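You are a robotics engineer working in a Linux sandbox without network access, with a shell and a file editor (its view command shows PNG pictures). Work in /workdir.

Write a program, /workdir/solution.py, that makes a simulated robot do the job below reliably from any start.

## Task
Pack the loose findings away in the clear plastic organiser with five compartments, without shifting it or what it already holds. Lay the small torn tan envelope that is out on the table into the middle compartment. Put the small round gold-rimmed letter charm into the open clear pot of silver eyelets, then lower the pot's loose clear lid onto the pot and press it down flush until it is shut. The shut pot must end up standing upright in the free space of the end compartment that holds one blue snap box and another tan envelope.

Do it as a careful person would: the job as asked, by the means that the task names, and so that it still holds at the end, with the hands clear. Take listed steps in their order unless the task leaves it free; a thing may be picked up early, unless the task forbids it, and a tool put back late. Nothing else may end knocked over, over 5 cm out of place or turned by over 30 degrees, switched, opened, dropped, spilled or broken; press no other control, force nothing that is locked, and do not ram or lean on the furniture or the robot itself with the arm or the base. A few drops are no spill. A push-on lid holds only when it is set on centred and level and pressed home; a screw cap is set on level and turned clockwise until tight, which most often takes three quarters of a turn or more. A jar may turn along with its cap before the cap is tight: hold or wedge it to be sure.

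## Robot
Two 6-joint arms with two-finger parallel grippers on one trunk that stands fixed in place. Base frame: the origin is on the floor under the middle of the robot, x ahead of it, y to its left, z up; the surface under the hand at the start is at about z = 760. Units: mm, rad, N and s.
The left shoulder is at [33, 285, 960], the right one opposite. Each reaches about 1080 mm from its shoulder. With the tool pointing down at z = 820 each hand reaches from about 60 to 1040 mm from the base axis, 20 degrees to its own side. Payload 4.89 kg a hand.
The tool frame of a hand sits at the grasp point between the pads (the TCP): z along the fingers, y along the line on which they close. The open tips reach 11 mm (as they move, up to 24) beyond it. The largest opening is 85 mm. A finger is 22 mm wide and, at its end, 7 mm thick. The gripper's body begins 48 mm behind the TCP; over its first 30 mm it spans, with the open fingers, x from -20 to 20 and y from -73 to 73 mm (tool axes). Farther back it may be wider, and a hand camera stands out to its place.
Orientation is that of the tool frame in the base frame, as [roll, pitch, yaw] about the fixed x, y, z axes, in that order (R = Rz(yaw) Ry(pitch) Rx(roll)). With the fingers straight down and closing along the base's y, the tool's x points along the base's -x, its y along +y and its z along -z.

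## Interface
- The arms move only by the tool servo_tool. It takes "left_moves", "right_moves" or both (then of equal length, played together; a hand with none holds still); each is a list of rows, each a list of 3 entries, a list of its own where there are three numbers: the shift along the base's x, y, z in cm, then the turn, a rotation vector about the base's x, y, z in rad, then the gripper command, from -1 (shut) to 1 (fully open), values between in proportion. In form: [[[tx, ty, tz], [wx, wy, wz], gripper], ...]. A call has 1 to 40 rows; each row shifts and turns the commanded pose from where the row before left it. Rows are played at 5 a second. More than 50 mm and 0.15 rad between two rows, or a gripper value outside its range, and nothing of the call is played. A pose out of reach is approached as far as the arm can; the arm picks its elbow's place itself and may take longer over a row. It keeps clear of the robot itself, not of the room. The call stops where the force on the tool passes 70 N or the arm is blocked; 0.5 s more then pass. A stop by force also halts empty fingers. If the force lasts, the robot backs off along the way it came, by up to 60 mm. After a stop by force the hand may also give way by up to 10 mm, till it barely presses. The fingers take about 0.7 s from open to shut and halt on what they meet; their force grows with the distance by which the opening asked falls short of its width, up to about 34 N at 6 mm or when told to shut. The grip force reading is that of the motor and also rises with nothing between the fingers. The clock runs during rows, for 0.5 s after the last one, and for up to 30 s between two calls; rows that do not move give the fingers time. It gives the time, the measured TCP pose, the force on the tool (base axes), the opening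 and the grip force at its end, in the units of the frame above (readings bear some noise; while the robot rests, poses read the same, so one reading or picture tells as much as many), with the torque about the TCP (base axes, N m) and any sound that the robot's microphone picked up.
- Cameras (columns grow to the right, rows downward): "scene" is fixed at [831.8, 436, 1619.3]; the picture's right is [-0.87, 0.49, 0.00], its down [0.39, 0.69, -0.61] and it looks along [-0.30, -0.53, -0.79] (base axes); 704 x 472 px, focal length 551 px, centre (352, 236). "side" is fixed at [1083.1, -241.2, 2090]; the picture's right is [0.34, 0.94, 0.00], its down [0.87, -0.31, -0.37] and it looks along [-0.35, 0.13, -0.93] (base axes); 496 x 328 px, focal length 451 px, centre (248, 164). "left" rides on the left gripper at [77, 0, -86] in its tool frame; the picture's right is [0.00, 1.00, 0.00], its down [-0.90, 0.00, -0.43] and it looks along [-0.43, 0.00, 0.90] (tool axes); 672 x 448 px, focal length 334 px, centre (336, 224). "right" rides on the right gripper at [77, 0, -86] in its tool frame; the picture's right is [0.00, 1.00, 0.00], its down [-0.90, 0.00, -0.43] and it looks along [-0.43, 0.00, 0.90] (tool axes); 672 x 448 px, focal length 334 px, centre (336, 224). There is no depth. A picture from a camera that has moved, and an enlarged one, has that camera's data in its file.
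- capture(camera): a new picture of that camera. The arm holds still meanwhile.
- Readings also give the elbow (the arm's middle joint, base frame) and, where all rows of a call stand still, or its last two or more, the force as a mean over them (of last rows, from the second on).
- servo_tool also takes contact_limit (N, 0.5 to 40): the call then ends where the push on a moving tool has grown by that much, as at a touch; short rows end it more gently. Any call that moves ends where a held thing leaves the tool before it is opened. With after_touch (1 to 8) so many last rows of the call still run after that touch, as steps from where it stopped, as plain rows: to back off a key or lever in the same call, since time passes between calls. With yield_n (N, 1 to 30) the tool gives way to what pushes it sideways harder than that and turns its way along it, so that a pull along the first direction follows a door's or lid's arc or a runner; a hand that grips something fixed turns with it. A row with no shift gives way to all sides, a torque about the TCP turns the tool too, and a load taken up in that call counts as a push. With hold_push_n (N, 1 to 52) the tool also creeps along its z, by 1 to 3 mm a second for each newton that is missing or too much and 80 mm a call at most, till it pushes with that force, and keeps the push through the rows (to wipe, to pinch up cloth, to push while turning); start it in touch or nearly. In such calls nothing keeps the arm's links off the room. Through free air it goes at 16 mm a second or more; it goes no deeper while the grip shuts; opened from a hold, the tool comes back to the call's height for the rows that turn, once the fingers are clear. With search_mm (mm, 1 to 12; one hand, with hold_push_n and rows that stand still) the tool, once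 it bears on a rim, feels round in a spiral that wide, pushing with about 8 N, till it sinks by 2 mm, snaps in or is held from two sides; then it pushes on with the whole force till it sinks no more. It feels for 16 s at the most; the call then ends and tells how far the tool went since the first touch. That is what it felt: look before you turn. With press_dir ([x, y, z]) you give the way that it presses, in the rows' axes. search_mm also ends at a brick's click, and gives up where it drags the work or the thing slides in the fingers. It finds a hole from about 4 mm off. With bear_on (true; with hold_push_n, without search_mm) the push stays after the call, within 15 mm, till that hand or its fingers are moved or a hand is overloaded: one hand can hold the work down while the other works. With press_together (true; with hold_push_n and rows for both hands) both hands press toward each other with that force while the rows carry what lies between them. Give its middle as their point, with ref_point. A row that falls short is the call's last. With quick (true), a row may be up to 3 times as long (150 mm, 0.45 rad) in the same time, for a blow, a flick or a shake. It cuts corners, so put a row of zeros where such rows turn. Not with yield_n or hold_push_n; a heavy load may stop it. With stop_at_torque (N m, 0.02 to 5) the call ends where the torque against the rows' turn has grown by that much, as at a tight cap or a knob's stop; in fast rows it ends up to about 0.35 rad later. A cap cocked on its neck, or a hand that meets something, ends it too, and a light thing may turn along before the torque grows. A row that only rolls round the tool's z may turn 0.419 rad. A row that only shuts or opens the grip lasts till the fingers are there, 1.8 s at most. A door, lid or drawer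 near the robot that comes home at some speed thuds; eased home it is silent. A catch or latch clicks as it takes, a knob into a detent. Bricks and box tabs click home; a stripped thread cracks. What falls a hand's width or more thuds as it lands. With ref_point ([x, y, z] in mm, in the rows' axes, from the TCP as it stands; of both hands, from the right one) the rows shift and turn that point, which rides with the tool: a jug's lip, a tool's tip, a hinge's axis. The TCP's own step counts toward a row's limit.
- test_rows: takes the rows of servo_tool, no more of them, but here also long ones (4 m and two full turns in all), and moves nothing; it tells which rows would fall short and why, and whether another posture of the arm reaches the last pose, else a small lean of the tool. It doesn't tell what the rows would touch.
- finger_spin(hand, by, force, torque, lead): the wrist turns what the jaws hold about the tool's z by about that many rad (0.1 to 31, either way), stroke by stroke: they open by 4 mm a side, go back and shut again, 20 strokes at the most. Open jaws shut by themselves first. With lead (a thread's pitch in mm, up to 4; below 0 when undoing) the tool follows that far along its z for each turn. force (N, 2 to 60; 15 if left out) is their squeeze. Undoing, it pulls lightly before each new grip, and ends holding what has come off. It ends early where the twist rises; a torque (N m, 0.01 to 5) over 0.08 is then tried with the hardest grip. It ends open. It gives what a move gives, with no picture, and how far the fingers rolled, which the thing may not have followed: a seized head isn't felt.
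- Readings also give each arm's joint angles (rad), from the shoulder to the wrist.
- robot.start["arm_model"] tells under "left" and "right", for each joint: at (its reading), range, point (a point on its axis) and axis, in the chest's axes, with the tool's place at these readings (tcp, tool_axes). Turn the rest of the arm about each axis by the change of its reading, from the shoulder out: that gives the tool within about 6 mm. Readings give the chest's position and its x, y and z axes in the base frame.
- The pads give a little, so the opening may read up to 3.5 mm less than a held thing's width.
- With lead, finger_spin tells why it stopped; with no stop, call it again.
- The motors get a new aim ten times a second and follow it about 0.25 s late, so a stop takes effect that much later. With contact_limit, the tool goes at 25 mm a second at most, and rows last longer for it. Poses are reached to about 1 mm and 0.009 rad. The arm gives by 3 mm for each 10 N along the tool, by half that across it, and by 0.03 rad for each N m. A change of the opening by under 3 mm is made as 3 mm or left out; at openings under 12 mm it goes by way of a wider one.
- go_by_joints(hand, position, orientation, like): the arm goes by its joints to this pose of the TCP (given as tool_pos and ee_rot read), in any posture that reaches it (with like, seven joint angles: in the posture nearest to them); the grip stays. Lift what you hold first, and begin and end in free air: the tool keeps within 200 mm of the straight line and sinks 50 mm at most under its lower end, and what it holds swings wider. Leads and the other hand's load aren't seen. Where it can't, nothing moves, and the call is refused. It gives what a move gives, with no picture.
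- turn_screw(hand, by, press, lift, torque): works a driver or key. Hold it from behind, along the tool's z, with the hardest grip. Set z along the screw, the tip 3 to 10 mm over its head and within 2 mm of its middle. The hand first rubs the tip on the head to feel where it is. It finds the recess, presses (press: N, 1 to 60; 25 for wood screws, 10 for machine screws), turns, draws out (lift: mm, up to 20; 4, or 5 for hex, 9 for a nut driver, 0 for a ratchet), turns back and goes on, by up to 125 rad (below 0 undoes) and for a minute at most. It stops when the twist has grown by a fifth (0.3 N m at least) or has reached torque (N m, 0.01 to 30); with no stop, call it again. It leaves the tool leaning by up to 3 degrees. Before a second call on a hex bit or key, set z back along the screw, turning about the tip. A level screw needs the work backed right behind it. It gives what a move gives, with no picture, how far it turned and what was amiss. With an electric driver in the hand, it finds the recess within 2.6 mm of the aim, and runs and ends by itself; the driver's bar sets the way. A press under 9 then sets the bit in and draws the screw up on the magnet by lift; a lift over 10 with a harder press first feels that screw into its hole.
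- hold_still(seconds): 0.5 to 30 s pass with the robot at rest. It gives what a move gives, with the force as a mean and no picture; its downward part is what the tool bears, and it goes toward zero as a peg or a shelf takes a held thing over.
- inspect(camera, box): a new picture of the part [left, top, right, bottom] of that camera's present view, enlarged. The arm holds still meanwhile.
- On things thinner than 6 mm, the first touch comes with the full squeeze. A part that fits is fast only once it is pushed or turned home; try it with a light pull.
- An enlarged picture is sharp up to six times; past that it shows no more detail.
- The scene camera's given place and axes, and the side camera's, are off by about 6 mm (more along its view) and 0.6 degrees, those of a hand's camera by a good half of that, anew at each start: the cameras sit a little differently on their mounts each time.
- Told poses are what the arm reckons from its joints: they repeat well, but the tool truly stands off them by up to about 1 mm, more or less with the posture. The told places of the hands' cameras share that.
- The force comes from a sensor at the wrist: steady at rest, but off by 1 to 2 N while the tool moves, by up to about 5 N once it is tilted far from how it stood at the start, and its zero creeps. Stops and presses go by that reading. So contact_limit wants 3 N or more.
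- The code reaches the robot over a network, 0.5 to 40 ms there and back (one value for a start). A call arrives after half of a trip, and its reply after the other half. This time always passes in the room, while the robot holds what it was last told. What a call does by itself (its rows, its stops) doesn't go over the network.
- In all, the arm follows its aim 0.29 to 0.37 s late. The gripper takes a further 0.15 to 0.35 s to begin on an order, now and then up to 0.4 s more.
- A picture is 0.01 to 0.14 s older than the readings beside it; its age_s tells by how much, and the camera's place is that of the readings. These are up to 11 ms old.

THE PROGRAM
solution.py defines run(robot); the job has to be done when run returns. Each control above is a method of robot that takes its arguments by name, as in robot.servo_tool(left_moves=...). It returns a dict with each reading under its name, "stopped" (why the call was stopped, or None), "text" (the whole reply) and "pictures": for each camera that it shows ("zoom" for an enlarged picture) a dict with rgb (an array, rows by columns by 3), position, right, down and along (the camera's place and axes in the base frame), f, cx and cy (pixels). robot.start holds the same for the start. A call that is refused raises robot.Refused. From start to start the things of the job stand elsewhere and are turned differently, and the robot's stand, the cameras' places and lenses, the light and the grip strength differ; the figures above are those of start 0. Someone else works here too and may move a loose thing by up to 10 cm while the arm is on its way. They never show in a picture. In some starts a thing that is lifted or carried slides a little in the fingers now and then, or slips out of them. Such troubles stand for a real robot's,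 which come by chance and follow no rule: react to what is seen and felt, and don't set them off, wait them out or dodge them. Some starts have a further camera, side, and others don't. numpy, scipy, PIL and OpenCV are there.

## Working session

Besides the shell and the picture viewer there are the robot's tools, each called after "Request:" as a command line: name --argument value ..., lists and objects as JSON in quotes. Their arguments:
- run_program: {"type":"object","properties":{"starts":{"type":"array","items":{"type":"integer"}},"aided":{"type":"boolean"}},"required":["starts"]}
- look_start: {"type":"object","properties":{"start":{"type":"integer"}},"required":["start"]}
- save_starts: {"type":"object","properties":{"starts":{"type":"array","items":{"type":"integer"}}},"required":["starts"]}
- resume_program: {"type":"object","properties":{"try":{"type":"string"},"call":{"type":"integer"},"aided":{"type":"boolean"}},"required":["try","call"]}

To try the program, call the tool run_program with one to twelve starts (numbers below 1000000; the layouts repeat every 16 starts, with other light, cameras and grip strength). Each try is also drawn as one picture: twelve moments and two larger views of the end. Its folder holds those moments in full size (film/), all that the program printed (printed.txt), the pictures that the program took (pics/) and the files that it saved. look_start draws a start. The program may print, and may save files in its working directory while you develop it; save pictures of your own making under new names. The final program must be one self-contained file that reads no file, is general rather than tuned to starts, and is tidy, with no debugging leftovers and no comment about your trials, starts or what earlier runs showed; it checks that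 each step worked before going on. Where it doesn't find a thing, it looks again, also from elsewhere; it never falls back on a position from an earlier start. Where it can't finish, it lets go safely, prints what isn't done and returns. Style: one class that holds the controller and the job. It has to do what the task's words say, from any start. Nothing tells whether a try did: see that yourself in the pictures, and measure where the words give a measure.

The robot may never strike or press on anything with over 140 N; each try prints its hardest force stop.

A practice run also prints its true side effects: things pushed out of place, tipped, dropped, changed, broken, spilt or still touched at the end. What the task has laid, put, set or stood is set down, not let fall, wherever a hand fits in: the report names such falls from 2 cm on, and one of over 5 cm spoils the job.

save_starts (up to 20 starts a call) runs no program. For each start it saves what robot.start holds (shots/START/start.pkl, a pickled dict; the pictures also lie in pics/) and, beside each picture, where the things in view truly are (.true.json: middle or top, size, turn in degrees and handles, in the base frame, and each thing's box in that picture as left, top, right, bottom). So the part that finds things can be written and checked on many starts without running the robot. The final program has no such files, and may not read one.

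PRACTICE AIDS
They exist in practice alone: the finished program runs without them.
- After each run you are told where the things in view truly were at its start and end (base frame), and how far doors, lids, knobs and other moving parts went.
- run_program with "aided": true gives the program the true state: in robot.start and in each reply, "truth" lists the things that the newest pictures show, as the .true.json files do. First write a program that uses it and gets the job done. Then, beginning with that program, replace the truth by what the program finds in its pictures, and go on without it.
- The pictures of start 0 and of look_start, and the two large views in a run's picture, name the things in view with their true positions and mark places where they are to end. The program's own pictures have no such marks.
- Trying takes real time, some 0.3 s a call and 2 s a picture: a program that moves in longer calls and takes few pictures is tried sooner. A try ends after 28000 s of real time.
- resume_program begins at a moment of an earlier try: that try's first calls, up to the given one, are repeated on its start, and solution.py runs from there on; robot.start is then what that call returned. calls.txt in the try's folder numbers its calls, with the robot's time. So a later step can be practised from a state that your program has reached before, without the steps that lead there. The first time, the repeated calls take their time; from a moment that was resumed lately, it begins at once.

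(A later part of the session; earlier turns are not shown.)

```bash
cd /workdir && sed -n 1,420p dev/main.py
```

```text
"""Packs the loose findings into the clear organiser.

The hand cameras find everything. Each is first calibrated on the printed top of the snap box
in the end compartment. Units are mm, rad and N; a "place" is [x, y, heading] in the base frame.
"""
import itertools
import math
from collections import namedtuple

import cv2
import numpy as np
from scipy import ndimage
from scipy.optimize import least_squares, minimize
from scipy.spatial import KDTree
from scipy.spatial.transform import Rotation

SIDE = {'left': 1, 'right': -1}
REACH = 870.0                 # from an arm's first axis, with the tool pointing down
SPAN = 895.0                  # the fingertips keep within this of a point on that axis, 60 under the table
MAX_YAW = 2.0
TRIES = 12
REST = (np.zeros(3), np.zeros(3))

TABLE = 760.0
SKIM = TABLE + 10             # underside of a load over the bare table
CARRY = TABLE + 38            # and over the pot and other small things
CLEAR = TABLE + 85            # empty fingertips: above all that is near
HIGH = TABLE + 380            # and above all that is on the table

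# The organiser's frame has its origin on the snap box in the end compartment, where the white
# line of its print meets its front edge; x runs along the compartment, y toward the others.
BOX_TOP = TABLE + 23.4
WALL_TOP = TABLE + 52.4
FLOOR = TABLE + 2
FRONT_WALL = -48.4            # inner face
FORECOURT = -131.0            # where a load is looked over before it goes in
END_BAY = -8.6
MIDDLE_BAY = np.array([14.5, 100.0])
BAY_WIDTH = 52.5
FOOTPRINT = np.array([[-51.0, -39.0], [260.0, 239.0]])   # with the open lid behind it
PRINT = (('navy', 1, 52, -35, -1), ('red', 1, 52, 1, 12), ('tan', 62, 95, -30, 8),
         ('bare', -35, -14, -30, 10), ('navy', -40, 5, 25, 55), ('navy', 30, 85, 25, 55),
         ('red', -40, 85, 57, 68), ('tan', -28, -2, 28, 52))

POT_RIM, POT_RADIUS = 26.7, 22.5
SHUT_HEIGHT, LID_HEIGHT, LID_RADIUS = 29.0, 5.0, 24.0
LID_TILT = 0.2                # as it is hooked over the rim
POT_TILT = 0.06               # as it is let into its space, its foot away from the snap box
# Bright edges of the clear parts: radius, and height from the part's top.
LID_RINGS = ((19.15, -0.2), (20.97, -0.2), (23.5, -0.7), (23.6, -5.0))
RIM_RING = ((21.85, 0.0),)
COLLAR_RING = ((22.7, -7.5),)
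TAB_OUTLINE = np.array([(20.5, -16), (27.1, -12.5), (28.8, -1.9), (29.4, 7.2), (21, 13.4)])
ENVELOPE_SLOPE = 0.09         # of the line from its thin end up to its raised flap
ENVELOPE_OUTLINE = np.array([(-23.3, 23), (-8, 23.3), (-7, 11.6), (23.6, 13.4), (23.9, -16.3),
                             (-7, -15), (-7, -18), (-24.2, -23)])

# seen_at: height of its look from above; likeness: least score of a candidate.
Look = namedtuple('Look', 'seen_at likeness')
THINGS = {'envelope': Look(5, 0.35), 'charm': Look(3, 0.06), 'lid': Look(3, 0.2), 'pot': Look(11, 0.25)}

# The jaws before and on the thing, the tolerance of that, and how far it hangs below the fingertips.
Grip = namedtuple('Grip', 'kind opening width slack hang')
ENVELOPE_ENDS = Grip('envelope', 60, 46, 2.5, 0)
ENVELOPE_SIDES = Grip('envelope', 44, 29, 2.5, 0)
ENVELOPE_ANYHOW = Grip('envelope', 70, 46, 8, 0)
CHARM_RIM = Grip('charm', 28, 19, 2.5, 0)
LID_RIM = Grip('lid', 58, 48, 2.5, 0)
LID_ON_POT = Grip('lid', 72, 48, 2.5, 23)
POT_TOP = Grip('pot', 58, 48, 2.5, 18)


class Packer:
    """The controller and the job. A step that goes wrong raises RuntimeError and is tried anew."""

    def __init__(self, robot):
        self.robot = robot
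        self.state = robot.start
        self.lens, self.shoulder = {}, {}
        for hand in SIDE:
            position, turn = self.pose(hand)
            pic = self.mounted(robot.start['pictures'][hand], np.zeros(6))
            self.lens[hand] = dict(pic, origin=turn.inv().apply(pic['origin'] - position),
                                   axes=turn.inv().as_matrix() @ pic['axes'])
            axis = np.add(robot.start['arm_model'][hand]['point'][0], robot.start['chest position'])
            self.shoulder[hand] = axis[:2]
        self.opening = {hand: 85.0 for hand in SIDE}
        self.lean = np.zeros(3)   # of the tool from the vertical: a turn about ahead and left
        self.mount = {}           # hand: how its camera sits off the told place
        self.frames = {}          # hand: the organiser's frame as that arm measures it
        self.frame = None
        self.hand = None          # the hand at work
        self.load = None          # its grip on what it holds
        self.refuge = None        # where that can be set down
        self.felt_table = TABLE   # the table's height as that hand last felt it
        self.places = {}          # thing: where it was last seen
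        self.hints = {kind: [] for kind in THINGS}
        self.clutter = None       # points at which the table is not bare
        self.blocked = []         # places at which the fingers did not get down
        self.snapped = False

    # ------------------------------------------------------------------ geometry

    @staticmethod
    def spin(angle):
        return np.array([[math.cos(angle), -math.sin(angle)], [math.sin(angle), math.cos(angle)]])

    @staticmethod
    def wrap(angle, period=2 * math.pi):
        return (angle + period / 2) % period - period / 2

    @staticmethod
    def tip_reach(width):
        """How far the fingertips stand out beyond the TCP at this opening."""
        return math.sqrt(57.5 ** 2 - (width / 2 - 5.5) ** 2) - 33.3

    @staticmethod
    def peak(profile):
        """Fractional index and height of a profile's maximum."""
        i = int(np.clip(np.argmax(profile), 1, len(profile) - 2))
        a, b, c = profile[i - 1:i + 2]
        return i + float(np.clip(0.5 * (a - c) / min(a - 2 * b + c, -1e-9), -1, 1)), b

    def from_organiser(self, local):
        return self.frame[:2] + np.asarray(local, float) @ self.spin(self.frame[2]).T

    def to_organiser(self, xy):
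        return (np.asarray(xy)[..., :2] - self.frame[:2]) @ self.spin(self.frame[2])

    def room(self, xy):
        """Distance of points from the organiser."""
        local = self.to_organiser(xy)
        return np.linalg.norm(local - np.clip(local, *FOOTPRINT), axis=-1)

    # ------------------------------------------------------------------ motion

    def pose(self, hand=None):
        hand = hand or self.hand
        return (np.array(self.state[hand + '_tool_pos'], float),
                Rotation.from_euler('xyz', self.state[hand + '_ee_rot']))

    def xy(self):
        return self.pose()[0][:2]

    def yaw(self):
        ahead = self.pose()[1].apply([-1, 0, 0])
        return math.atan2(ahead[1], ahead[0])

    def width(self):
        return self.state[self.hand + '_width']

    def tips(self):
        return self.pose()[0][2] - self.tip_reach(self.width())

    def play(self, rows, **options):
        """Plays rows of [shift, turn]; tells whether a touch ended them."""
        command = float(np.clip(self.opening[self.hand] / 42.5 - 1, -1, 1))
        rows = [[[float(v) / 10 for v in shift], [float(v) for v in turn], command]
                for shift, turn in rows]
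        stopped = None
        while rows and not stopped:
            self.state = self.robot.servo_tool(**{self.hand + '_moves': rows[:40]}, **options)
            self.snapped |= 'snap' in self.state['text']
            stopped = self.state['stopped']
            rows = [] if 'out of reach' in self.state['text'] else rows[40:]
        if self.load and self.state[self.hand + '_finger_force'] < 3:
            kind, self.load = self.load.kind, None
            self.places[kind] = self.xy()
            raise RuntimeError(f'the {kind} slipped out of the fingers')
        if stopped and ('contact_limit' not in options or 'force' not in stopped):
            raise RuntimeError(stopped)
        return bool(stopped)

    def rows_to(self, legs, step):
        """Rows of straight legs (xy, fingertip height, yaw; None stays), the tool pointing down."""
        turn, rows = self.pose()[1], []
        here = np.r_[self.xy(), self.tips(), self.yaw()]
        for xy, tips, yaw in legs:
            there = np.r_[here[:2] if xy is None else xy[:2], here[2] if tips is None else tips,
                          here[3] if yaw is None else yaw]
            way, residual = there - here, (turn * self.downward(here[3]).inv()).as_rotvec()
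            count = math.ceil(max(np.linalg.norm(way[:3]) / step, abs(way[3]) / 0.11,
                                  np.linalg.norm(residual) / 0.03, 1))
            for share in np.arange(1, count + 1) / count:
                aim = Rotation.from_rotvec(residual * (1 - share)) * self.downward(here[3] + way[3] * share)
                rows.append((way[:3] / count, (aim * turn.inv()).as_rotvec()))
                turn = aim
            rows.append(REST)
            here = there
        return rows

    def move(self, xy=None, tips=None, yaw=None, step=30, **options):
        return self.play(self.rows_to([(xy, tips, yaw)], step), **options)

    def downward(self, yaw):
        return Rotation.from_euler('z', yaw) * Rotation.from_rotvec(self.lean) * Rotation.from_euler('y', math.pi)

    def shift(self, by, count=1, **options):
        rows = [(np.asarray(by, float) / count, np.zeros(3))] * count
        return self.play(rows + [REST], **options)

    def settle(self, xy, slack, heading=0.0):
        """Nudges the hand until it reads within slack (along, across the heading) of xy."""
        for k in range(16):
            miss = (xy - self.xy()) @ self.spin(heading)
            if (abs(miss) <= slack).all():
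                return
            dither = 0.4 * np.array([0, (-1) ** (k // 2)]) * (slack[1] > slack[0])
            self.shift([*self.spin(heading) @ (0.6 * miss + dither), 0])

    def jaws(self, opening):
        self.opening[self.hand] = opening
        self.play([REST] * 3)

    def ceiling(self, xy):
        """The greatest height of the fingertips over xy."""
        return TABLE - 60 + math.sqrt(max(SPAN ** 2 - np.sum((xy - self.shoulder[self.hand]) ** 2), 0))

    def travel(self, xy, tips, yaw):
        """Takes the empty hand up, across and down."""
        level = max(CLEAR, self.tips(), tips)
        rise, arrive = (min(level, max(self.ceiling(end[:2]), CLEAR + 20)) for end in (self.xy(), xy))
        legs = [(None, rise, None)] * int(self.tips() < rise - 2) + [(xy, arrive, yaw)]
        self.play(self.rows_to(legs + [(None, tips, None)] * int(tips < arrive - 2), 45))

    def carry(self, xy, yaw, least=SKIM):
        """Takes the load to xy, round the organiser where it can, and as low as the way allows."""
        radius = self.load.width / 2 + 25
        need = np.clip(self.room(self.xy()) - 1, 20, radius)
        low, high = FOOTPRINT[0] - radius - 8, FOOTPRINT[1] + radius + 8
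        near, far = self.from_organiser(low), self.from_organiser([low[0], high[1]])
        level, route = WALL_TOP + 11, [xy]
        for corners in ([], [near], [far], [near, far], [far, near]):
            points = [self.xy(), *corners, xy[:2]]
            way = np.vstack([np.linspace(a, b, 60) for a, b in zip(points, points[1:])])
            if self.room(way).min() >= need:
                level, route = max(least, SKIM if self.bare(way, radius - 8) else CARRY), points[1:]
                break
        tips = level + self.load.hang
        legs = [(None, tips, None)] * int(abs(self.tips() - tips) > 2)
        self.play(self.rows_to(legs + [(point, tips, yaw) for point in route], 30))
        if level == SKIM:
            self.refuge = np.r_[xy[:2], yaw]

    def bare(self, way, margin):
        """Whether nothing stands within the margin of the way."""
        if self.load.kind != 'pot' and 'pot' in self.places:
            if np.linalg.norm(way - self.places['pot'][:2], axis=1).min() < margin + POT_RADIUS:
                return False
        return (KDTree(way).query(self.clutter)[0] < margin).sum() < 40

    def use(self, hand):
        """Makes this the hand at work, with the other one out of its way."""
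        if hand == self.hand:
            return
        self.hand = next(other for other in SIDE if other != hand)
        self.park()
        self.hand = hand
        self.frame = self.frames.get(hand, self.frame)

    def park(self):
        rest = np.array([420, 450 * SIDE[self.hand]])
        self.travel(rest, HIGH - 50, 0)
        if np.linalg.norm(self.xy() - rest) > 30:
            raise RuntimeError(f'the {self.hand} hand does not get out of the way')

    def choose_hand(self, usual, *spots):
        """Takes the usual hand, or the other where only that one reaches all spots."""
        far = {hand: max(np.linalg.norm(spot[:2] - self.shoulder[hand]) for spot in spots)
               for hand in SIDE}
        self.use(usual if far[usual] <= REACH else min(far, key=far.get))
        if self.hand not in self.mount:
            self.calibrate()

    # ------------------------------------------------------------------ pictures

    @staticmethod
    def mounted(pic, mount):
        """The picture with its camera's true place and axes."""
        u, _, v = np.linalg.svd(np.stack([pic['right'], pic['down'], pic['along']], axis=1))
        return dict(pic, origin=pic['position'] + u @ v @ mount[:3],
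                    axes=u @ v @ Rotation.from_rotvec(mount[3:]).as_matrix())

    @staticmethod
    def project(pic, points):
        seen = (np.asarray(points, float) - pic['origin']) @ pic['axes']
        return seen[..., :2] / np.maximum(seen[..., 2:], 1) * pic['f'] + [pic['cx'] - 0.5, pic['cy'] - 0.5]

    @staticmethod
    def on_level(pic, pixels, z):
        flat = (pixels - [pic['cx'] - 0.5, pic['cy'] - 0.5]) / pic['f']
        rays = np.c_[flat, np.ones(len(flat))] @ pic['axes'].T
        return (pic['origin'] + rays * (z - pic['origin'][2]) / rays[:, 2:])[:, :2]

    def picture(self, xy, z, half):
        """An enlarged picture, by the hand at work, of a level patch round xy."""
        position, turn = self.pose()
        lens = self.lens[self.hand]
        corners = np.array([[-1, -1], [-1, 1], [1, -1], [1, 1]]) * half @ self.spin(self.yaw()).T + xy[:2]
        pixels = self.project(lens, turn.inv().apply(np.c_[corners, [z] * 4] - position))
        whole = np.array(lens['rgb'].shape[1::-1])
        low, high = np.clip(pixels.min(0), 0, whole), np.clip(pixels.max(0), 0, whole)
        size = whole * np.clip(math.ceil(((high - low) / whole).max() * 56) / 56, 1 / 5.6, 1)
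        corner = np.clip((low + high - size) / 2, 0, whole - size).astype(int)
        box = [int(round(v)) for v in (*corner, *(corner + size))]
        pic = self.robot.inspect(camera=self.hand, box=box)['pictures']['zoom']
        return self.mounted(pic, self.mount.get(self.hand, np.zeros(6)))

    def look_down(self, xy, z, half, yaw, ahead=28, tips=CLEAR):
        """Brings the camera nearly straight above xy and takes its picture."""
        if self.load:
            self.carry(self.lookout(xy, yaw, ahead), yaw, CARRY)
        else:
            self.travel(self.lookout(xy, yaw, ahead), tips, yaw)
        return self.picture(xy, z, half)

    def lookout(self, xy, yaw, ahead=28):
        return xy[:2] + self.spin(yaw) @ [self.lens[self.hand]['origin'][0] - ahead, 0]

    def plan(self, pic, xy, z, half, scale=1.0, yaw=0.0):
        """The picture as a map of level z, rows along the yaw: colours, places, what is in view."""
        along, across = (np.arange(-h, h + 1e-6, 1 / scale) for h in np.broadcast_to(half, 2).round())
        grid = np.stack(np.meshgrid(along, across, indexing='ij'), -1) @ self.spin(yaw).T + xy[:2]
        pixels = self.project(pic, np.dstack([grid, np.full(grid.shape[:2], z)])).astype(np.float32)
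        rgb = pic['rgb'].astype(np.float32) + 4
        shrink = pic['f'] / np.linalg.norm(np.r_[xy[:2], z] - pic['origin']) / scale
        if shrink > 1.2:
            rgb = cv2.GaussianBlur(rgb, (0, 0), 0.4 * shrink)
        colours = cv2.remap(rgb, pixels, None, cv2.INTER_LINEAR, borderMode=cv2.BORDER_REPLICATE)
        in_view = ((pixels >= 0) & (pixels <= np.array(rgb.shape[1::-1]) - 1)).all(-1)
        some = rgb[::4, ::4].reshape(-1, 3)
        tint = np.ptp(some, axis=1) / some.max(1)
        return colours / np.median(some[tint <= np.median(tint)], axis=0), grid, in_view

    # ------------------------------------------------------------------ recognising things

    @staticmethod
    def warmth(colours):
        return (colours[..., 0] - colours[..., 2]) / (colours[..., 0] + colours[..., 2])

    def tan(self, colours):
        red, green, _ = np.moveaxis(colours, -1, 0)
        return np.clip((self.warmth(colours) - 0.12) / 0.15, 0, 1) * (green > 0.5 * red)

    @staticmethod
    def busy(colours):
        """Where a map shows something other than the plain table."""
        grey = np.log(colours.mean(-1))
        return (abs(grey - cv2.GaussianBlur(grey, (0, 0), 2)) > 0.07) | (np.ptp(colours, axis=-1) > 0.2)

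    @staticmethod
    def sectors(values, inner, outer, count=8):
        """For every pixel, the means over the sectors of a ring round it."""
        y, x = np.mgrid[-int(outer):int(outer) + 1, -int(outer):int(outer) + 1]
        ring = (np.hypot(x, y) >= inner) & (np.hypot(x, y) <= outer)
        part = ((np.arctan2(y, x) / (2 * math.pi) + 0.5) * count).astype(int) % count
        kernels = [(ring & (part == k)).astype(np.float32) for k in range(count)]
        return np.stack([cv2.filter2D(values.astype(np.float32), -1, k / k.sum()) for k in kernels])

    def likeness(self, kind, colours):
        """How much the surroundings of each pixel of a map (1 px a mm) look like the thing."""
        sectors = self.sectors
        if kind == 'envelope':            # a tan patch of its size with little tan round it
            tan = self.tan(colours)
            around = np.sort(sectors(tan, 31, 36), axis=0)
            return sectors(tan, 0, 15).min(0) - around[3] - 0.5 * around.mean(0)
        if kind == 'charm':               # a closed golden ring
            warm = np.clip(self.warmth(colours), 0, 0.3)
            ring = np.sort(sectors(warm, 6.5, 9.5) - sectors(warm, 12.5, 16), axis=0)[1]
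            return 5 * ring - sectors(warm, 0, 3, 1)[0]
        grey = np.log(colours.mean(-1))
        rough = np.minimum(abs(grey - cv2.GaussianBlur(grey, (0, 0), 2)), 0.15)
        if kind == 'lid':                 # a pale ring with the bare table inside
            beside = np.maximum(sectors(grey, 9, 16), sectors(grey, 27, 31))
            ring = np.sort(sectors(grey, 19.5, 24) - beside, axis=0)[1]
            return 10 * (ring - sectors(rough, 0, 14, 1)[0])
        tint = np.maximum(np.ptp(colours, axis=-1) / colours.max(-1) - 0.12, 0)
        glitter = np.sort(sectors(rough, 12, 17), axis=0)[:3].mean(0)   # a colourless, glittering disc
        return (15 * (glitter - np.sort(sectors(rough, 27, 33), axis=0)[4])
                - 3 * np.sort(sectors(tint, 0, 18), axis=0)[3])

    def best_spot(self, pic, kind, xy, z, within):
        """Middle and score of what looks most like the thing near xy."""
        colours, grid, _ = self.plan(pic, xy, z, within + 37)
        score = np.where(np.linalg.norm(grid - xy[:2], axis=-1) <= within, self.likeness(kind, colours), -1)
        top = np.unravel_index(np.argmax(score), score.shape)
        weight = np.maximum(score - score[top] + max(0.5 * score[top], 0.01), 0)
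        weight *= np.linalg.norm(grid - grid[top], axis=-1) < 22
        return np.tensordot(weight, grid, 2) / weight.sum(), score[top]

    def fit_envelope(self, pic, xy, z):
        """The envelope's place, its heading from flap to body, its face (-1: overturned); the score."""
        colours, grid, _ = self.plan(pic, xy, z, 56, 2)
        tan, found = self.tan(colours).astype(np.float32), []
        for heading, face in itertools.product(np.radians(np.arange(-180, 180, 2)), (1, -1)):
            outline = (ENVELOPE_OUTLINE * [1, face] @ self.spin(heading).T)[:, ::-1] * 2 + 80
            inside = cv2.fillPoly(np.zeros((161, 161), np.uint8), [np.int32(outline * 16)], 1, shift=4)
            band = cv2.dilate(inside, cv2.getStructuringElement(cv2.MORPH_ELLIPSE, (21, 21))) - inside
            score = cv2.matchTemplate(tan, np.float32(inside / inside.sum() - band / band.sum()), cv2.TM_CCORR)
            row, column = np.unravel_index(np.argmax(score), score.shape)
            found.append((score[row, column], *grid[row + 80, column + 80], heading, face))
        score, *place = max(found)
        return np.array(place), score

    def line_picture(self, pic, point, blur):
        per_mm = pic['f'] / np.linalg.norm(point[:3] - pic['origin'])
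        return cv2.GaussianBlur(np.log(pic['rgb'].astype(np.float32).mean(-1) + 4), (0, 0), blur * per_mm)

    def line_scores(self, pic, grey, points, poses):
        """How much brighter points of a part are than their two sides; a pose is x, y, z and two slopes."""
        poses = np.atleast_2d(poses)
        tilts = Rotation.from_rotvec(np.c_[poses[:, 4], -poses[:, 3], np.zeros(len(poses))]).as_matrix()
        pixels = self.project(pic, points[:, None] @ tilts.transpose(0, 2, 1) + poses[:, None, :3])
        inner, middle, outer = ndimage.map_coordinates(grey, [pixels[..., 1], pixels[..., 0]],
                                                       order=1, mode='nearest')
        return np.tanh((middle - (inner + outer) / 2) / 0.15).mean(-1)

    @staticmethod
    def ring_points(rings, count=120):
        angle = np.linspace(0, 2 * math.pi, count, endpoint=False)
```

```bash
cd /workdir && sed -n 420,965p dev/main.py
```

```text
        angle = np.linspace(0, 2 * math.pi, count, endpoint=False)
        way = np.c_[np.cos(angle), np.sin(angle), np.zeros(count)]
        return np.array([np.vstack([way * (r + side) + [0, 0, z] for r, z in rings]) for side in (-0.9, 0, 0.9)])

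    def fit_rings(self, pic, rings, guess, within, free):
        """Pose and score of a clear round part; the first `free` entries of the pose are fitted."""
        soft, sharp = (self.line_picture(pic, guess, blur) for blur in (0.35, 0.2))
        few, many = self.ring_points(rings, 24), self.ring_points(rings)
        steps = np.arange(-within, within + 0.01, 0.7)
        ahead = self.spin(self.yaw())[:, 0]
        heights, slopes = ((1, -2, -5), np.arange(-0.3, 0.31, 0.05)) if free == 5 else ((0,), (0,))
        trials = np.r_[guess[:3], 0, 0] + [(x, y, z, *ahead * slope)
                                           for x, y, z, slope in itertools.product(steps, steps, heights, slopes)]
        unit, fits = np.diag([1, 1, 1, 0.04, 0.04])[:free], []
        simplex = np.vstack([np.zeros(free), 0.5 * np.eye(free)])
        for trial in trials[np.argsort(-self.line_scores(pic, soft, few, trials))[:8]]:
            fit = minimize(lambda v: -self.line_scores(pic, sharp, many, trial + v @ unit)[0], simplex[0],
                           method='Nelder-Mead', options=dict(initial_simplex=simplex, xatol=0.03, fatol=1e-3))
            fits.append((trial + fit.x @ unit, -fit.fun))
        return max(fits, key=lambda fit: fit[1])

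    def tab_heading(self, pic, lid):
        outline = np.vstack([np.linspace(a, b, 10) for a, b in zip(TAB_OUTLINE, TAB_OUTLINE[1:])])
        grey = self.line_picture(pic, lid, 0.4)
        headings, scores = np.radians(np.arange(-180, 180, 2)), []
        for heading in headings:
            points = np.array([np.c_[outline @ self.spin(heading).T * grow, np.full(len(outline), -0.7)]
                               for grow in (0.95, 1, 1.05)])
            scores.append(self.line_scores(pic, grey, points, lid)[0])
        return headings[np.argmax(ndimage.gaussian_filter1d(np.array(scores), 1.5, mode='wrap'))]

    def recognise(self, pic, kind, xy):
        """The exact place of the thing if the close picture shows it at xy, else None."""
        if kind == 'envelope':
            place, score = self.fit_envelope(pic, xy, TABLE + THINGS[kind].seen_at)
            return place if score > 0.7 else None
        if kind == 'charm':
            middle, score = self.best_spot(pic, kind, xy, TABLE + THINGS[kind].seen_at, 5)
            return np.r_[middle, 0] if score > 0.3 else None
        top, within = (TABLE + LID_HEIGHT, 5) if kind == 'lid' else (TABLE + SHUT_HEIGHT, 20)
        lid, score = self.fit_rings(pic, LID_RINGS, np.r_[xy[:2], top], within, 3)
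        if score > 0.4:
            return np.r_[lid[:2], self.tab_heading(pic, lid)]
        if kind == 'pot':
            rim, score = self.fit_rings(pic, RIM_RING, np.r_[xy[:2], TABLE + POT_RIM], within, 2)
            if score > 0.45:
                return np.r_[rim[:2], math.nan]       # open: no tab to give it a heading
        return None

    # ------------------------------------------------------------------ the organiser

    def spot_organiser(self, pic, xy, half, headings):
        """Score and frame of the best match for the colours of the snap boxes and their neighbours."""
        colours, grid, in_view = self.plan(pic, xy, BOX_TOP, half)
        red, green, blue = np.moveaxis(colours, -1, 0)
        classes = dict(navy=np.clip((-self.warmth(colours) - 0.06) / 0.12, 0, 1) * (red < 0.7),
                       red=np.clip((red / green - 1.1) / 0.2, 0, 1) * (green < 1.25 * blue),
                       tan=self.tan(colours) * (green > 1.2 * blue))
        classes['bare'] = np.clip(1 - sum(classes.values()), 0, 1)
        classes = {name: cv2.blur(np.float32(part * in_view), (3, 3))[::2, ::2] for name, part in classes.items()}
        offsets, found = np.stack(np.mgrid[-110:111:2, -110:111:2], -1), []
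        for heading in headings:
            u, v = np.moveaxis(offsets @ self.spin(heading), -1, 0)
            total = 0
            for name, u0, u1, v0, v1 in PRINT:
                patch = np.float32((u >= u0) & (u <= u1) & (v >= v0) & (v <= v1))
                share = cv2.filter2D(classes[name], -1, patch / patch.sum(), borderType=cv2.BORDER_CONSTANT)
                total = total + np.log(np.maximum(share, 0) + 0.01) / len(PRINT)
            top = np.unravel_index(np.argmax(total), total.shape)
            found.append((math.exp(total[top]), *grid[::2, ::2][top], heading))
        score, *frame = max(found)
        return score, np.array(frame)

    def fit_box(self, pic, frame):
        """The organiser's frame from the snap box's front edge and white line, or None."""
        scale = 8
        for within, turns in ((9, np.arange(-6, 7, 1.5)), (2, np.arange(-1.5, 1.6, 0.3))):
            found = []
            for heading in frame[2] + np.radians(turns):
                middle = frame[:2] + self.spin(heading) @ [20, -10]
                grey = self.plan(pic, middle, BOX_TOP, (34, 26), scale, heading)[0].mean(-1)
                grey /= np.percentile(grey, 95)
                across = np.median(grey[18 * scale:62 * scale], axis=0)
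                ridge = -ndimage.gaussian_filter1d(across, 0.4 * scale, order=2) * scale ** 2
                v, line = self.peak(ridge[(36 - within) * scale:(36 + within) * scale])
                v = v / scale - within
                along = np.percentile(grey[:, int((10 + v) * scale):int((34 + v) * scale)], 25, axis=1)
                fall = -ndimage.gaussian_filter1d(along, 0.3 * scale, order=1) * scale
                u, edge = self.peak(fall[(14 - within) * scale:(14 + within) * scale])
                found.append((line * edge, *(frame[:2] + self.spin(heading) @ [u / scale - within, v]), heading))
            index, _ = self.peak(np.array(found)[:, 0])
            strength, *frame = (np.interp(index, np.arange(len(found)), column) for column in zip(*found))
            frame = np.array(frame)
        return frame if strength > 0.4 else None

    def calibrate(self):
        """Measures how the camera sits on the hand at work, and the organiser's frame with it."""
        side, heading, views = SIDE[self.hand], self.frame[2], []
        self.jaws(85)
        for x, y, height, yaw in ((-10, 0, 200, 0), (5, 0, 90, 0), (-20, 0, 110, 1.3), (-20, 0, 190, 1.3),
                                  (-20, 0, 190, -1.3), (-20, 0, 110, -1.3), (-10, 45 * side, 130, 0),
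                                  (-25, -8, 90, 0)):
            self.travel(self.from_organiser([x, y]), TABLE + height, float(np.clip(heading + yaw, -MAX_YAW, MAX_YAW)))
            middle = self.from_organiser([20, -10])
            pic = self.picture(middle, BOX_TOP, 48 if views else 110)
            if not views:
                self.frame = self.spot_organiser(pic, middle, 110, heading + np.radians(np.arange(-15, 16, 3)))[1]
            frame = self.fit_box(pic, self.frame)
            if frame is not None:
                self.frame = frame if not views else self.frame
                line = [frame[:2], frame[:2] + self.spin(frame[2]) @ [50, 0]]
                views.append((pic, self.project(pic, np.c_[line, [BOX_TOP] * 2])))
        if len(views) < 6:
            raise RuntimeError('the snap box in the end compartment is not to be made out')

        def misses(values):
            out = []
            for pic, pixels in views:
                near, far = self.on_level(self.mounted(pic, values[:6]), pixels, BOX_TOP)
                out += [*(near - values[6:8]), 0.5 * ((far - near) @ self.spin(values[8]))[1]]
            return np.r_[np.array(out) / 0.15, values[:3] / 5, values[3:6] / 0.008]

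        units = [1, 1, 1, 0.003, 0.003, 0.003, 1, 1, 0.003]
        fit = least_squares(misses, np.r_[np.zeros(6), self.frame], loss='soft_l1', f_scale=2, x_scale=units)
        if np.median(abs(fit.fun)) > 2.5:
            raise RuntimeError('the views of the snap box disagree')
        self.mount[self.hand] = fit.x[:6]
        self.frame = self.frames[self.hand] = fit.x[6:]

    def measure_gap(self):
        """The middle of the free space between the front wall and the snap box."""
        heading = self.frame[2]
        pic = self.look_down(self.from_organiser([0, END_BAY]), BOX_TOP, 62, heading, 28, WALL_TOP + 18)
        frame = self.fit_box(pic, self.frame)
        if frame is None:
            raise RuntimeError('the snap box in the end compartment is not to be made out')
        self.frame = self.frames[self.hand] = frame
        spot = self.from_organiser([FRONT_WALL, END_BAY])
        pic = self.look_down(spot, WALL_TOP, 30, heading, 28, WALL_TOP + 18)
        along = np.median(self.plan(pic, spot, WALL_TOP, (5, 14), 10, heading)[0].mean(-1), axis=1)
        index, _ = self.peak(ndimage.gaussian_filter1d(along, 2, order=1)[35:])
        wall = FRONT_WALL + index / 10 - 1.5
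        if -wall < LID_RADIUS + POT_RADIUS:
            raise RuntimeError('the free space in the end compartment is too short for the pot')
        return self.from_organiser([(wall + LID_RADIUS - POT_RADIUS + POT_TILT * SHUT_HEIGHT) / 2, END_BAY])

    # ------------------------------------------------------------------ searching

    def scan(self, xy):
        """Looks over the table from high up; gives the pictures with the areas that they map."""
        self.travel(xy, HIGH, 0)
        middles = [self.xy() + [35, 180 * side] for side in (-1, 1)]
        return [(self.picture(middle, TABLE, np.array([170, 185])), middle, (170, 215)) for middle in middles]

    def candidates(self, views, kind):
        """Places outside the organiser that look like the thing, the likeliest first."""
        found = []
        for pic, middle, half in views:
            colours, grid, in_view = self.plan(pic, middle, TABLE + THINGS[kind].seen_at, half)
            score = self.likeness(kind, colours)
            good = (score == ndimage.maximum_filter(score, 25)) & (score > THINGS[kind].likeness)
            good &= ndimage.minimum_filter(in_view, 25, mode='constant') & (self.room(grid) > 8)
            found += [(value, *xy) for value, xy in zip(score[good], grid[good])]
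        spots = []
        for _, *xy in sorted(found, reverse=True):
            near = min(np.linalg.norm(xy - shoulder) for shoulder in self.shoulder.values()) < REACH + 40
            if near and all(np.linalg.norm(xy - spot) > 25 for spot in spots):
                spots.append(np.array(xy))
        return spots[:3]

    def survey(self, offset=(0, 0)):
        """Looks over the whole table with both hands, for the organiser and the loose things."""
        views = []
        for hand in ('right', 'left'):
            self.use(hand)
            for x in (465, 735):
                views += self.scan([x + offset[0], (170 + offset[1]) * SIDE[hand]])
        if not self.frames:
            score, frame = max((self.spot_organiser(*view, np.radians(np.arange(-180, 180, 10))) for view in views),
                               key=lambda match: match[0])
            if score < 0.15:
                raise RuntimeError('the organiser is nowhere to be seen')
            self.frame = frame
        self.hints = {kind: self.candidates(views, kind) for kind in THINGS}
        maps = [self.plan(pic, middle, TABLE, half) for pic, middle, half in views]
        self.clutter = np.vstack([grid[self.busy(colours) & in_view] for colours, grid, in_view in maps])

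    def examine(self, kind, xy, tips):
        """Looks round xy from this height; gives the thing's exact place and the picture, or None."""
        z = TABLE + THINGS[kind].seen_at
        for within in (50, 25, 25):
            yaw = 0.0
            if self.load:         # keep the load beside the organiser, not over it
                yaws = sorted(np.arange(-MAX_YAW, MAX_YAW + 0.01, 0.25), key=abs)
                yaw = max(yaws, key=lambda yaw: min(self.room(self.lookout(xy, yaw)), 46))
            middle, score = self.best_spot(self.look_down(xy, z, within + 30, yaw, tips=tips), kind, xy, z, within)
            if score < THINGS[kind].likeness or self.room(middle) < 5:
                return None
            if np.linalg.norm(middle - xy[:2]) < 12:
                pic = self.picture(middle, z, 48)
                place = self.recognise(pic, kind, middle)
                return None if place is None else (place, pic)
            xy = middle
        return None

    def guesses(self, kind):
        """Where to look for a thing, and from how high: at its last place, round that, all over."""
        if kind in self.places:
            last = self.places[kind][:2]
            around = [last + self.spin(angle) @ [80, 0] for angle in np.arange(6) * math.pi / 3]
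            yield from ((spot, CLEAR) for spot in [last, *around] if spot is last or self.room(spot) > 0)
        else:
            yield from ((spot, HIGH) for spot in self.hints[kind])
        if not self.load:
            for offset in ((0, 0), (-50, 110)):
                self.survey(offset)
                yield from ((spot, HIGH) for spot in self.hints[kind])

    def locate(self, kind, usual, *then):
        """Finds a thing, with a hand that also reaches the spots where it is to go."""
        for guess, tips in self.guesses(kind):
            if not self.load:
                self.choose_hand(usual, guess, *then)
            found = self.examine(kind, guess, tips)
            if found and tips == HIGH:
                found = self.examine(kind, found[0], CLEAR)
            if found:
                self.places[kind] = found[0]
                self.clutter = self.clutter[np.linalg.norm(self.clutter - found[0][:2], axis=1) > 60]
                return found
        self.places.pop(kind, None)
        raise RuntimeError(f'the {kind} is nowhere to be seen')

    # ------------------------------------------------------------------ handling

    def wall_room(self, grip, xy, yaw):
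        """How far the parts of the hand keep from the organiser as it takes this grip."""
        linkage = 17 if grip.hang else 34         # how far it stands out at the height of the walls
        parts = [(u, v) for u in (-16, 0, 16) for v in np.linspace(-1, 1, 15) * (grip.opening / 2 + linkage)]
        return self.room(xy[:2] + parts @ self.spin(yaw).T)

    def best_yaw(self, pic, grip, place, options):
        """Of options (yaw, cost) the yaw at which the open fingers are freest round the thing."""
        colours, grid, in_view = self.plan(pic, place, TABLE + 5, 50)
        busy, inner = self.busy(colours) & in_view, grip.opening / 2

        def cost(option):
            yaw, extra = option
            u, v = abs(np.moveaxis((grid - place[:2]) @ self.spin(yaw), -1, 0))
            under = busy[(u < 14) & (v > inner + 1) & (v < inner + 15)].mean()
            walls = np.maximum(8 - self.wall_room(grip, place, yaw), 0).sum()
            tried = sum(np.linalg.norm(old[:2] - place[:2]) < 10 and abs(self.wrap(old[2] - yaw, math.pi)) < 0.15
< truncated lines 253-260 >
...."""
        sink = self.tip_reach(grip.width) - self.tip_reach(grip.opening)
        dip = abs(roll) * (grip.opening / 2 + 7)
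        self.blocked.append(np.r_[xy[:2], yaw])
        if self.wall_room(grip, xy, yaw).min() < 2:
            raise RuntimeError(f'the {grip.kind} is too near the organiser')
        self.jaws(grip.opening)
        self.travel(xy, CLEAR, yaw)
        self.lean = np.array([roll, 0, 0])
        self.move(xy, WALL_TOP + 6)
        if np.linalg.norm(self.xy() - xy[:2]) > 2.5:
            raise RuntimeError(f'the {grip.kind} is out of reach')
        if self.move(xy, TABLE + (grip.hang + sink if grip.hang else 4 + dip), step=5, contact_limit=4):
            raise RuntimeError(f'the fingers met something on the way down to the {grip.kind}')
        if not grip.hang:
            if not self.shift([0, 0, -10], 10, contact_limit=3) or self.tips() > TABLE + 2.8 + dip:
                raise RuntimeError(f'no bare table was felt beside the {grip.kind}')
            self.shift([0, 0, sink - 0.3 - abs(roll) * (grip.opening - grip.width) / 2])
            self.felt_table = self.tips() - sink
        self.blocked.pop()
        self.jaws(grip.width - grip.slack - 1.5)
        if abs(self.width() - grip.width) > grip.slack or self.state[self.hand + '_finger_force'] < 4:
            self.jaws(grip.opening)
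            raise RuntimeError(f'the fingers missed the {grip.kind}')
        self.load, self.refuge = grip, np.r_[xy[:2], yaw]
        self.move(tips=SKIM + grip.hang + dip, step=10)

    def release(self, extra=7):
        """Opens the fingers a little and rises straight up."""
        self.places[self.load.kind], self.load = self.xy(), None
        self.jaws(self.width() + extra)
        self.move(tips=max(self.tips(), CLEAR), step=20)
        self.lean = np.zeros(3)

    def let_go(self):
        """Sets a load down where the table is known to be free, and brings the hand up."""
        self.lean = np.zeros(3)
        if self.load:
            self.carry(self.refuge, self.refuge[2])
            self.move(tips=TABLE + self.load.hang - 1, step=3, contact_limit=3)
            self.release()
        elif self.hand:
            self.move(tips=max(self.tips(), CLEAR))

    def held_lid(self):
        """Pose of the lid in the fingers, with or without the pot, and the picture of it."""
        guess = np.r_[self.xy(), self.tips() + (SHUT_HEIGHT - self.load.hang if self.load.hang else LID_HEIGHT)]
        pic = self.picture(guess, guess[2], 36)
        lid, score = self.fit_rings(pic, LID_RINGS, guess, 4, 5)
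        if score < 0.6:
            raise RuntimeError('the lid is not to be made out in the fingers')
        return lid, pic

    def level_lid(self, slope=(0, 0)):
        """Leans the hand until the lid in it has this slope; gives its pose and the picture."""
        for _ in range(4):
            lid, pic = self.held_lid()
            excess = (lid[3:] - slope) @ self.spin(self.yaw())
            if np.hypot(*excess) < 0.03:
                return lid, pic
            self.lean = self.lean + [-excess[1], excess[0], 0]
            if np.linalg.norm(self.lean) > 0.2:
                break
            self.move()
        raise RuntimeError('the lid sits askew in the fingers')

    def bring_near_pot(self, yaw):
        way = self.xy() - self.places['pot'][:2]
        self.carry(self.places['pot'][:2] + way * min(70 / np.linalg.norm(way), 1), yaw)

    def bring_over_pot(self, yaw):
        """Carries the load to straight above the open pot, which may have been moved meanwhile."""
        pot = self.places['pot']
        for _ in range(3):
            self.carry(pot, yaw, CARRY)
            rim = np.r_[pot[:2], TABLE + POT_RIM + 1]
            seen, score = self.fit_rings(self.picture(rim, rim[2], 40), RIM_RING, rim, 4, 2)
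            if score > 0.3 and np.linalg.norm(seen[:2] - pot[:2]) < 3:
                return pot[:2]
            last, (pot, pic) = pot, self.locate('pot', self.hand)
            if np.linalg.norm(pot[:2] - last[:2]) < 1.5:
                self.carry(pot, yaw, CARRY)
                return pot[:2]
        raise RuntimeError('the pot does not stay where it was seen')

    # ------------------------------------------------------------------ the job

    def envelope_in_bay(self):
        """Whether the envelope lies in the middle compartment."""
        spot = self.from_organiser(MIDDLE_BAY)
        yaw = self.wrap(self.frame[2] - SIDE[self.hand] * math.pi / 2, math.pi + 0.2)
        pic = self.look_down(spot, FLOOR + 8, 75, yaw, 15, CLEAR + 40)
        middle, _ = self.best_spot(pic, 'envelope', spot, FLOOR + 8, 45)
        place, score = self.fit_envelope(pic, middle, FLOOR + 8)
        return score > 0.55 and abs(self.to_organiser(place)[1] - MIDDLE_BAY[1]) < 12

    def pick_envelope(self):
        """Takes the envelope squarely; one that lies hemmed in is first moved to the forecourt."""
        place, pic = self.locate('envelope', 'left', self.from_organiser(MIDDLE_BAY))
        if place[3] > 0:
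            grip, aim, square = ENVELOPE_ENDS, place[:2], place[2] + math.pi / 2
        else:
            grip, aim, square = ENVELOPE_SIDES, place[:2] + self.spin(place[2]) @ [6, 0], place[2]
        yaw = self.best_yaw(pic, grip, aim, [(square + k * math.pi / 12, 0.7 * bool(k % 12)) for k in range(24)])
        if abs(self.wrap(yaw - square, math.pi)) > 0.1:
            self.pick(ENVELOPE_ANYHOW, place, yaw)
            self.refuge[:2] = self.from_organiser([FORECOURT, MIDDLE_BAY[1]])
            raise RuntimeError('the envelope lay hemmed in')
        self.pick(grip, aim, yaw, ENVELOPE_SLOPE * math.sin(yaw - place[2]))

    def stow_envelope(self):
        if 'envelope' in self.places and self.room(self.places['envelope']) < 30 and self.envelope_in_bay():
            return
        self.pick_envelope()
        yaws = [self.wrap(self.frame[2] + turn) for turn in (math.pi / 2, -math.pi / 2)]
        self.carry(self.from_organiser([FORECOURT, MIDDLE_BAY[1]]), min(yaws, key=lambda yaw: abs(yaw - self.yaw())))
        z = self.tips() + 3
        held, score = self.fit_envelope(self.picture(self.xy(), z, 44), self.xy(), z)
        outline = held[:2] + ENVELOPE_OUTLINE * [1, held[3]] @ self.spin(held[2]).T
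        across = self.to_organiser(outline)[:, 1] - self.to_organiser(self.xy())[1]
        aside = (across.min() + across.max()) / 2
        self.note('aside', aside, np.ptp(across), self.wrap(held[2] - self.yaw()), self.yaw(), score)
        if score < 0.55 or np.ptp(across) > BAY_WIDTH - 2.5 or abs(aside) > (4 if held[3] > 0 else 10):
            raise RuntimeError('the envelope has slid in the fingers')
        aim = self.from_organiser(MIDDLE_BAY - [0, aside])
        self.play(self.rows_to([(None, WALL_TOP + 7, None), (aim, None, None), (None, WALL_TOP - 4, None)], 30))
        self.move(aim, FLOOR + 8, step=5, contact_limit=3)
        if self.tips() > FLOOR + 18:
            raise RuntimeError('the envelope caught on the way into its compartment')
        self.release(6)
        if not self.envelope_in_bay():
            raise RuntimeError('the envelope is not seen in the middle compartment')

    def charm_in_pot(self):
        pot, pic = self.locate('pot', 'right')
        return self.best_spot(pic, 'charm', pot, TABLE + 14, 15)[1] > 0.2

    def drop_in_charm(self):
        if self.charm_in_pot():
            return
        place, pic = self.locate('charm', 'right', self.places['pot'])
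        anyway = [(yaw, 0) for yaw in np.arange(-1.6, 1.61, 0.2)]
        self.pick(CHARM_RIM, place, self.best_yaw(pic, CHARM_RIM, place, anyway))
        self.bring_near_pot(self.yaw())
        self.move(self.bring_over_pot(self.yaw()), self.felt_table + POT_RIM + 2, step=5, contact_limit=3)
        self.release(4)
        if not self.charm_in_pot():
            raise RuntimeError('the charm is not seen in the pot')

    def seat_lid(self, yaw):
        """Hooks the tilted lid over the rim and draws the pot along, which centres it; then presses."""
        self.bring_near_pot(yaw)
        pot = self.bring_over_pot(yaw)
        lid, rim = self.level_lid()[0], self.felt_table + POT_RIM
        if abs(lid[2] - self.tips() - LID_HEIGHT - 0.7) > 2.2:
            raise RuntimeError('the lid has slid in the fingers')
        ahead = np.r_[self.spin(self.yaw())[:, 0], 0]
        tilt, still = LID_TILT * np.cross(ahead, [0, 0, 1]), np.zeros(3)
        edge = np.r_[lid[:2], self.tips()] - POT_RADIUS * ahead - self.pose()[0]
        way = np.r_[pot - lid[:2], rim + 3 - self.tips()] - 2.5 * ahead
        self.play([(way / 3, tilt / 3)] * 3 + [REST], ref_point=edge.tolist())
        self.shift([0, 0, -6.5], 5, contact_limit=3)
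        self.play([([0, 0, 0.7], still)] + [(1.5 * ahead, still)] * 3 + [(0.4 * ahead, -tilt / 5)] * 5 + [REST],
                  ref_point=Rotation.from_rotvec(tilt).apply(edge).tolist())
        if not self.shift([0, 0, -5], 5, contact_limit=4) or self.tips() > rim - 0.6:
            raise RuntimeError('the lid does not go onto the pot')
        self.places['pot'] = self.xy()
        self.release()

    def press_lid(self, pot):
        """Presses on the middle of the lid with the shut fingers until it snaps."""
        self.jaws(0)
        self.travel(pot, TABLE + SHUT_HEIGHT + 12, 0)
        if not self.shift([0, 0, -17], 10, contact_limit=4):
            self.move(tips=CLEAR)
            raise RuntimeError('the pot is no longer under the fingers')
        for force in (18, 28):
            if not self.snapped:
                self.play([REST] * 12, hold_push_n=force)
        self.move(tips=CLEAR)

    def pick_by_lid(self, grip, place, pic):
        """Takes the lid, or the shut pot, with the fingers clear of the lid's tab."""
        across_tab = [(place[2] + back + turn, abs(turn) + back)
                      for back in (0, math.pi) for turn in np.arange(-3, 4) * 0.2]
        self.pick(grip, place, self.best_yaw(pic, grip, place, across_tab))

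    def check_pot(self):
        """The pot's place and picture; a lid that lies askew on it is taken off."""
        pot, pic = self.locate('pot', 'right')
        lid, score = self.fit_rings(pic, LID_RINGS, np.r_[pot[:2], TABLE + SHUT_HEIGHT + 2], 13, 5)
        if score > 0.4 and np.hypot(*lid[3:]) > 0.055:
            refuge = self.refuge
            self.pick_by_lid(LID_ON_POT, np.r_[lid[:2], self.tab_heading(pic, lid)], pic)
            self.load, self.refuge = LID_RIM, refuge
            raise RuntimeError('the lid lay askew on the pot')
        return pot, pic

    def shut_pot(self):
        pot, pic = self.check_pot()
        if math.isnan(pot[2]):
            self.snapped = False
            self.pick_by_lid(LID_RIM, *self.locate('lid', 'right', pot))
            anyway = [(yaw, 0.1 * abs(yaw - self.frame[2])) for yaw in np.arange(-1.6, 1.61, 0.2)]
            self.seat_lid(self.best_yaw(pic, POT_TOP, pot, anyway))
            pot, _ = self.check_pot()
            if math.isnan(pot[2]):
                raise RuntimeError('the lid is not seen on the pot')
        if not self.snapped:
            self.press_lid(pot)

    def pot_in_bay(self):
        """Whether the shut pot stands upright on the floor of the end compartment."""
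        top = np.r_[self.from_organiser([FRONT_WALL / 2, END_BAY]), FLOOR + SHUT_HEIGHT]
        lid, score = self.fit_rings(self.look_down(top, top[2], 40, self.frame[2], 10), LID_RINGS, top, 6, 5)
        return score > 0.4 and lid[2] < top[2] + 6 and np.hypot(*lid[3:]) < 0.1

    def stow_pot(self):
        if self.room(self.places.get('pot', np.zeros(2))) < 30 and self.pot_in_bay():
            return
        if not self.snapped:
            self.shut_pot()
        self.choose_hand('right', self.from_organiser([0, END_BAY]))
        spot = self.measure_gap()
        pot, pic = self.locate('pot', self.hand, spot)
        if math.isnan(pot[2]):
            self.snapped = False
            raise RuntimeError('the pot is open')
        self.pick_by_lid(POT_TOP, pot, pic)
        yaw = self.wrap(self.frame[2] + self.yaw() - pot[2])      # with the tab over the snap box
        if abs(yaw) > MAX_YAW:
            self.refuge[2] -= math.copysign(1.6, self.wrap(pot[2] - self.frame[2]))
            raise RuntimeError('the pot has to be turned and gripped anew')
        self.carry(self.from_organiser([FORECOURT, END_BAY]), yaw)
        slope = -POT_TILT * self.spin(self.frame[2])[:, 0]
        self.lean = np.cross(np.r_[slope @ self.spin(yaw), 0], [0, 0, 1])
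        self.move()
        lid, pic = self.level_lid(slope)
        if self.line_scores(pic, self.line_picture(pic, lid, 0.2), self.ring_points(COLLAR_RING), lid) < 0.2:
            self.load, self.snapped = LID_RIM, False
            raise RuntimeError('the lid came off the pot')
        if lid[2] - self.tips() < SHUT_HEIGHT - POT_TOP.hang - 2:
            raise RuntimeError('the pot has slid in the fingers')
        aim = self.xy() + spot - lid[:2] + self.spin(self.frame[2]) @ [3, 0]       # well clear of the wall
        self.carry(aim, yaw)
        if self.move(aim, WALL_TOP + 2.5, step=5, contact_limit=3):
            raise RuntimeError('the pot caught on the way into its compartment')
        lid, _ = self.held_lid()
        if np.hypot(*lid[3:] - slope) > 0.045 or np.linalg.norm(spot - lid[:2]) > 6:
            raise RuntimeError('the pot has slid in the fingers')
        foot = SHUT_HEIGHT / 2 * (lid[3:] - slope)
        self.settle(self.xy() + spot - lid[:2] - foot, np.array([0.35, 1.2]), self.frame[2])
        self.release(6)
        if not self.pot_in_bay():
            raise RuntimeError('the pot is not seen standing in the end compartment')

    def note(self, *values):
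        pass

    def attempt(self, step, what):
        """Carries a step out, anew after any trouble; tells whether it is done."""
        for _ in range(TRIES):
            try:
                self.let_go()
                step()
                return True
            except (RuntimeError, self.robot.Refused) as trouble:
                print(f'{what}: {trouble}')
        return False

    def run(self):
        steps = {'find the organiser': (self.survey, None),
                 'lay the envelope into the middle compartment': (self.stow_envelope, 'find the organiser'),
                 'put the charm into the pot': (self.drop_in_charm, 'find the organiser'),
                 'shut the pot': (self.shut_pot, 'put the charm into the pot'),
                 'stand the pot in the end compartment': (self.stow_pot, 'shut the pot')}
        done = {None}
        for what, (step, needs) in steps.items():
            if needs in done and self.attempt(step, what):
                done.add(what)
        self.attempt(self.park, 'clear the hands')
        left = [what for what in steps if what not in done]
        print('Not done: ' + '; '.join(left) if left else 'All is packed.')


def run(robot):
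    Packer(robot).run()
```

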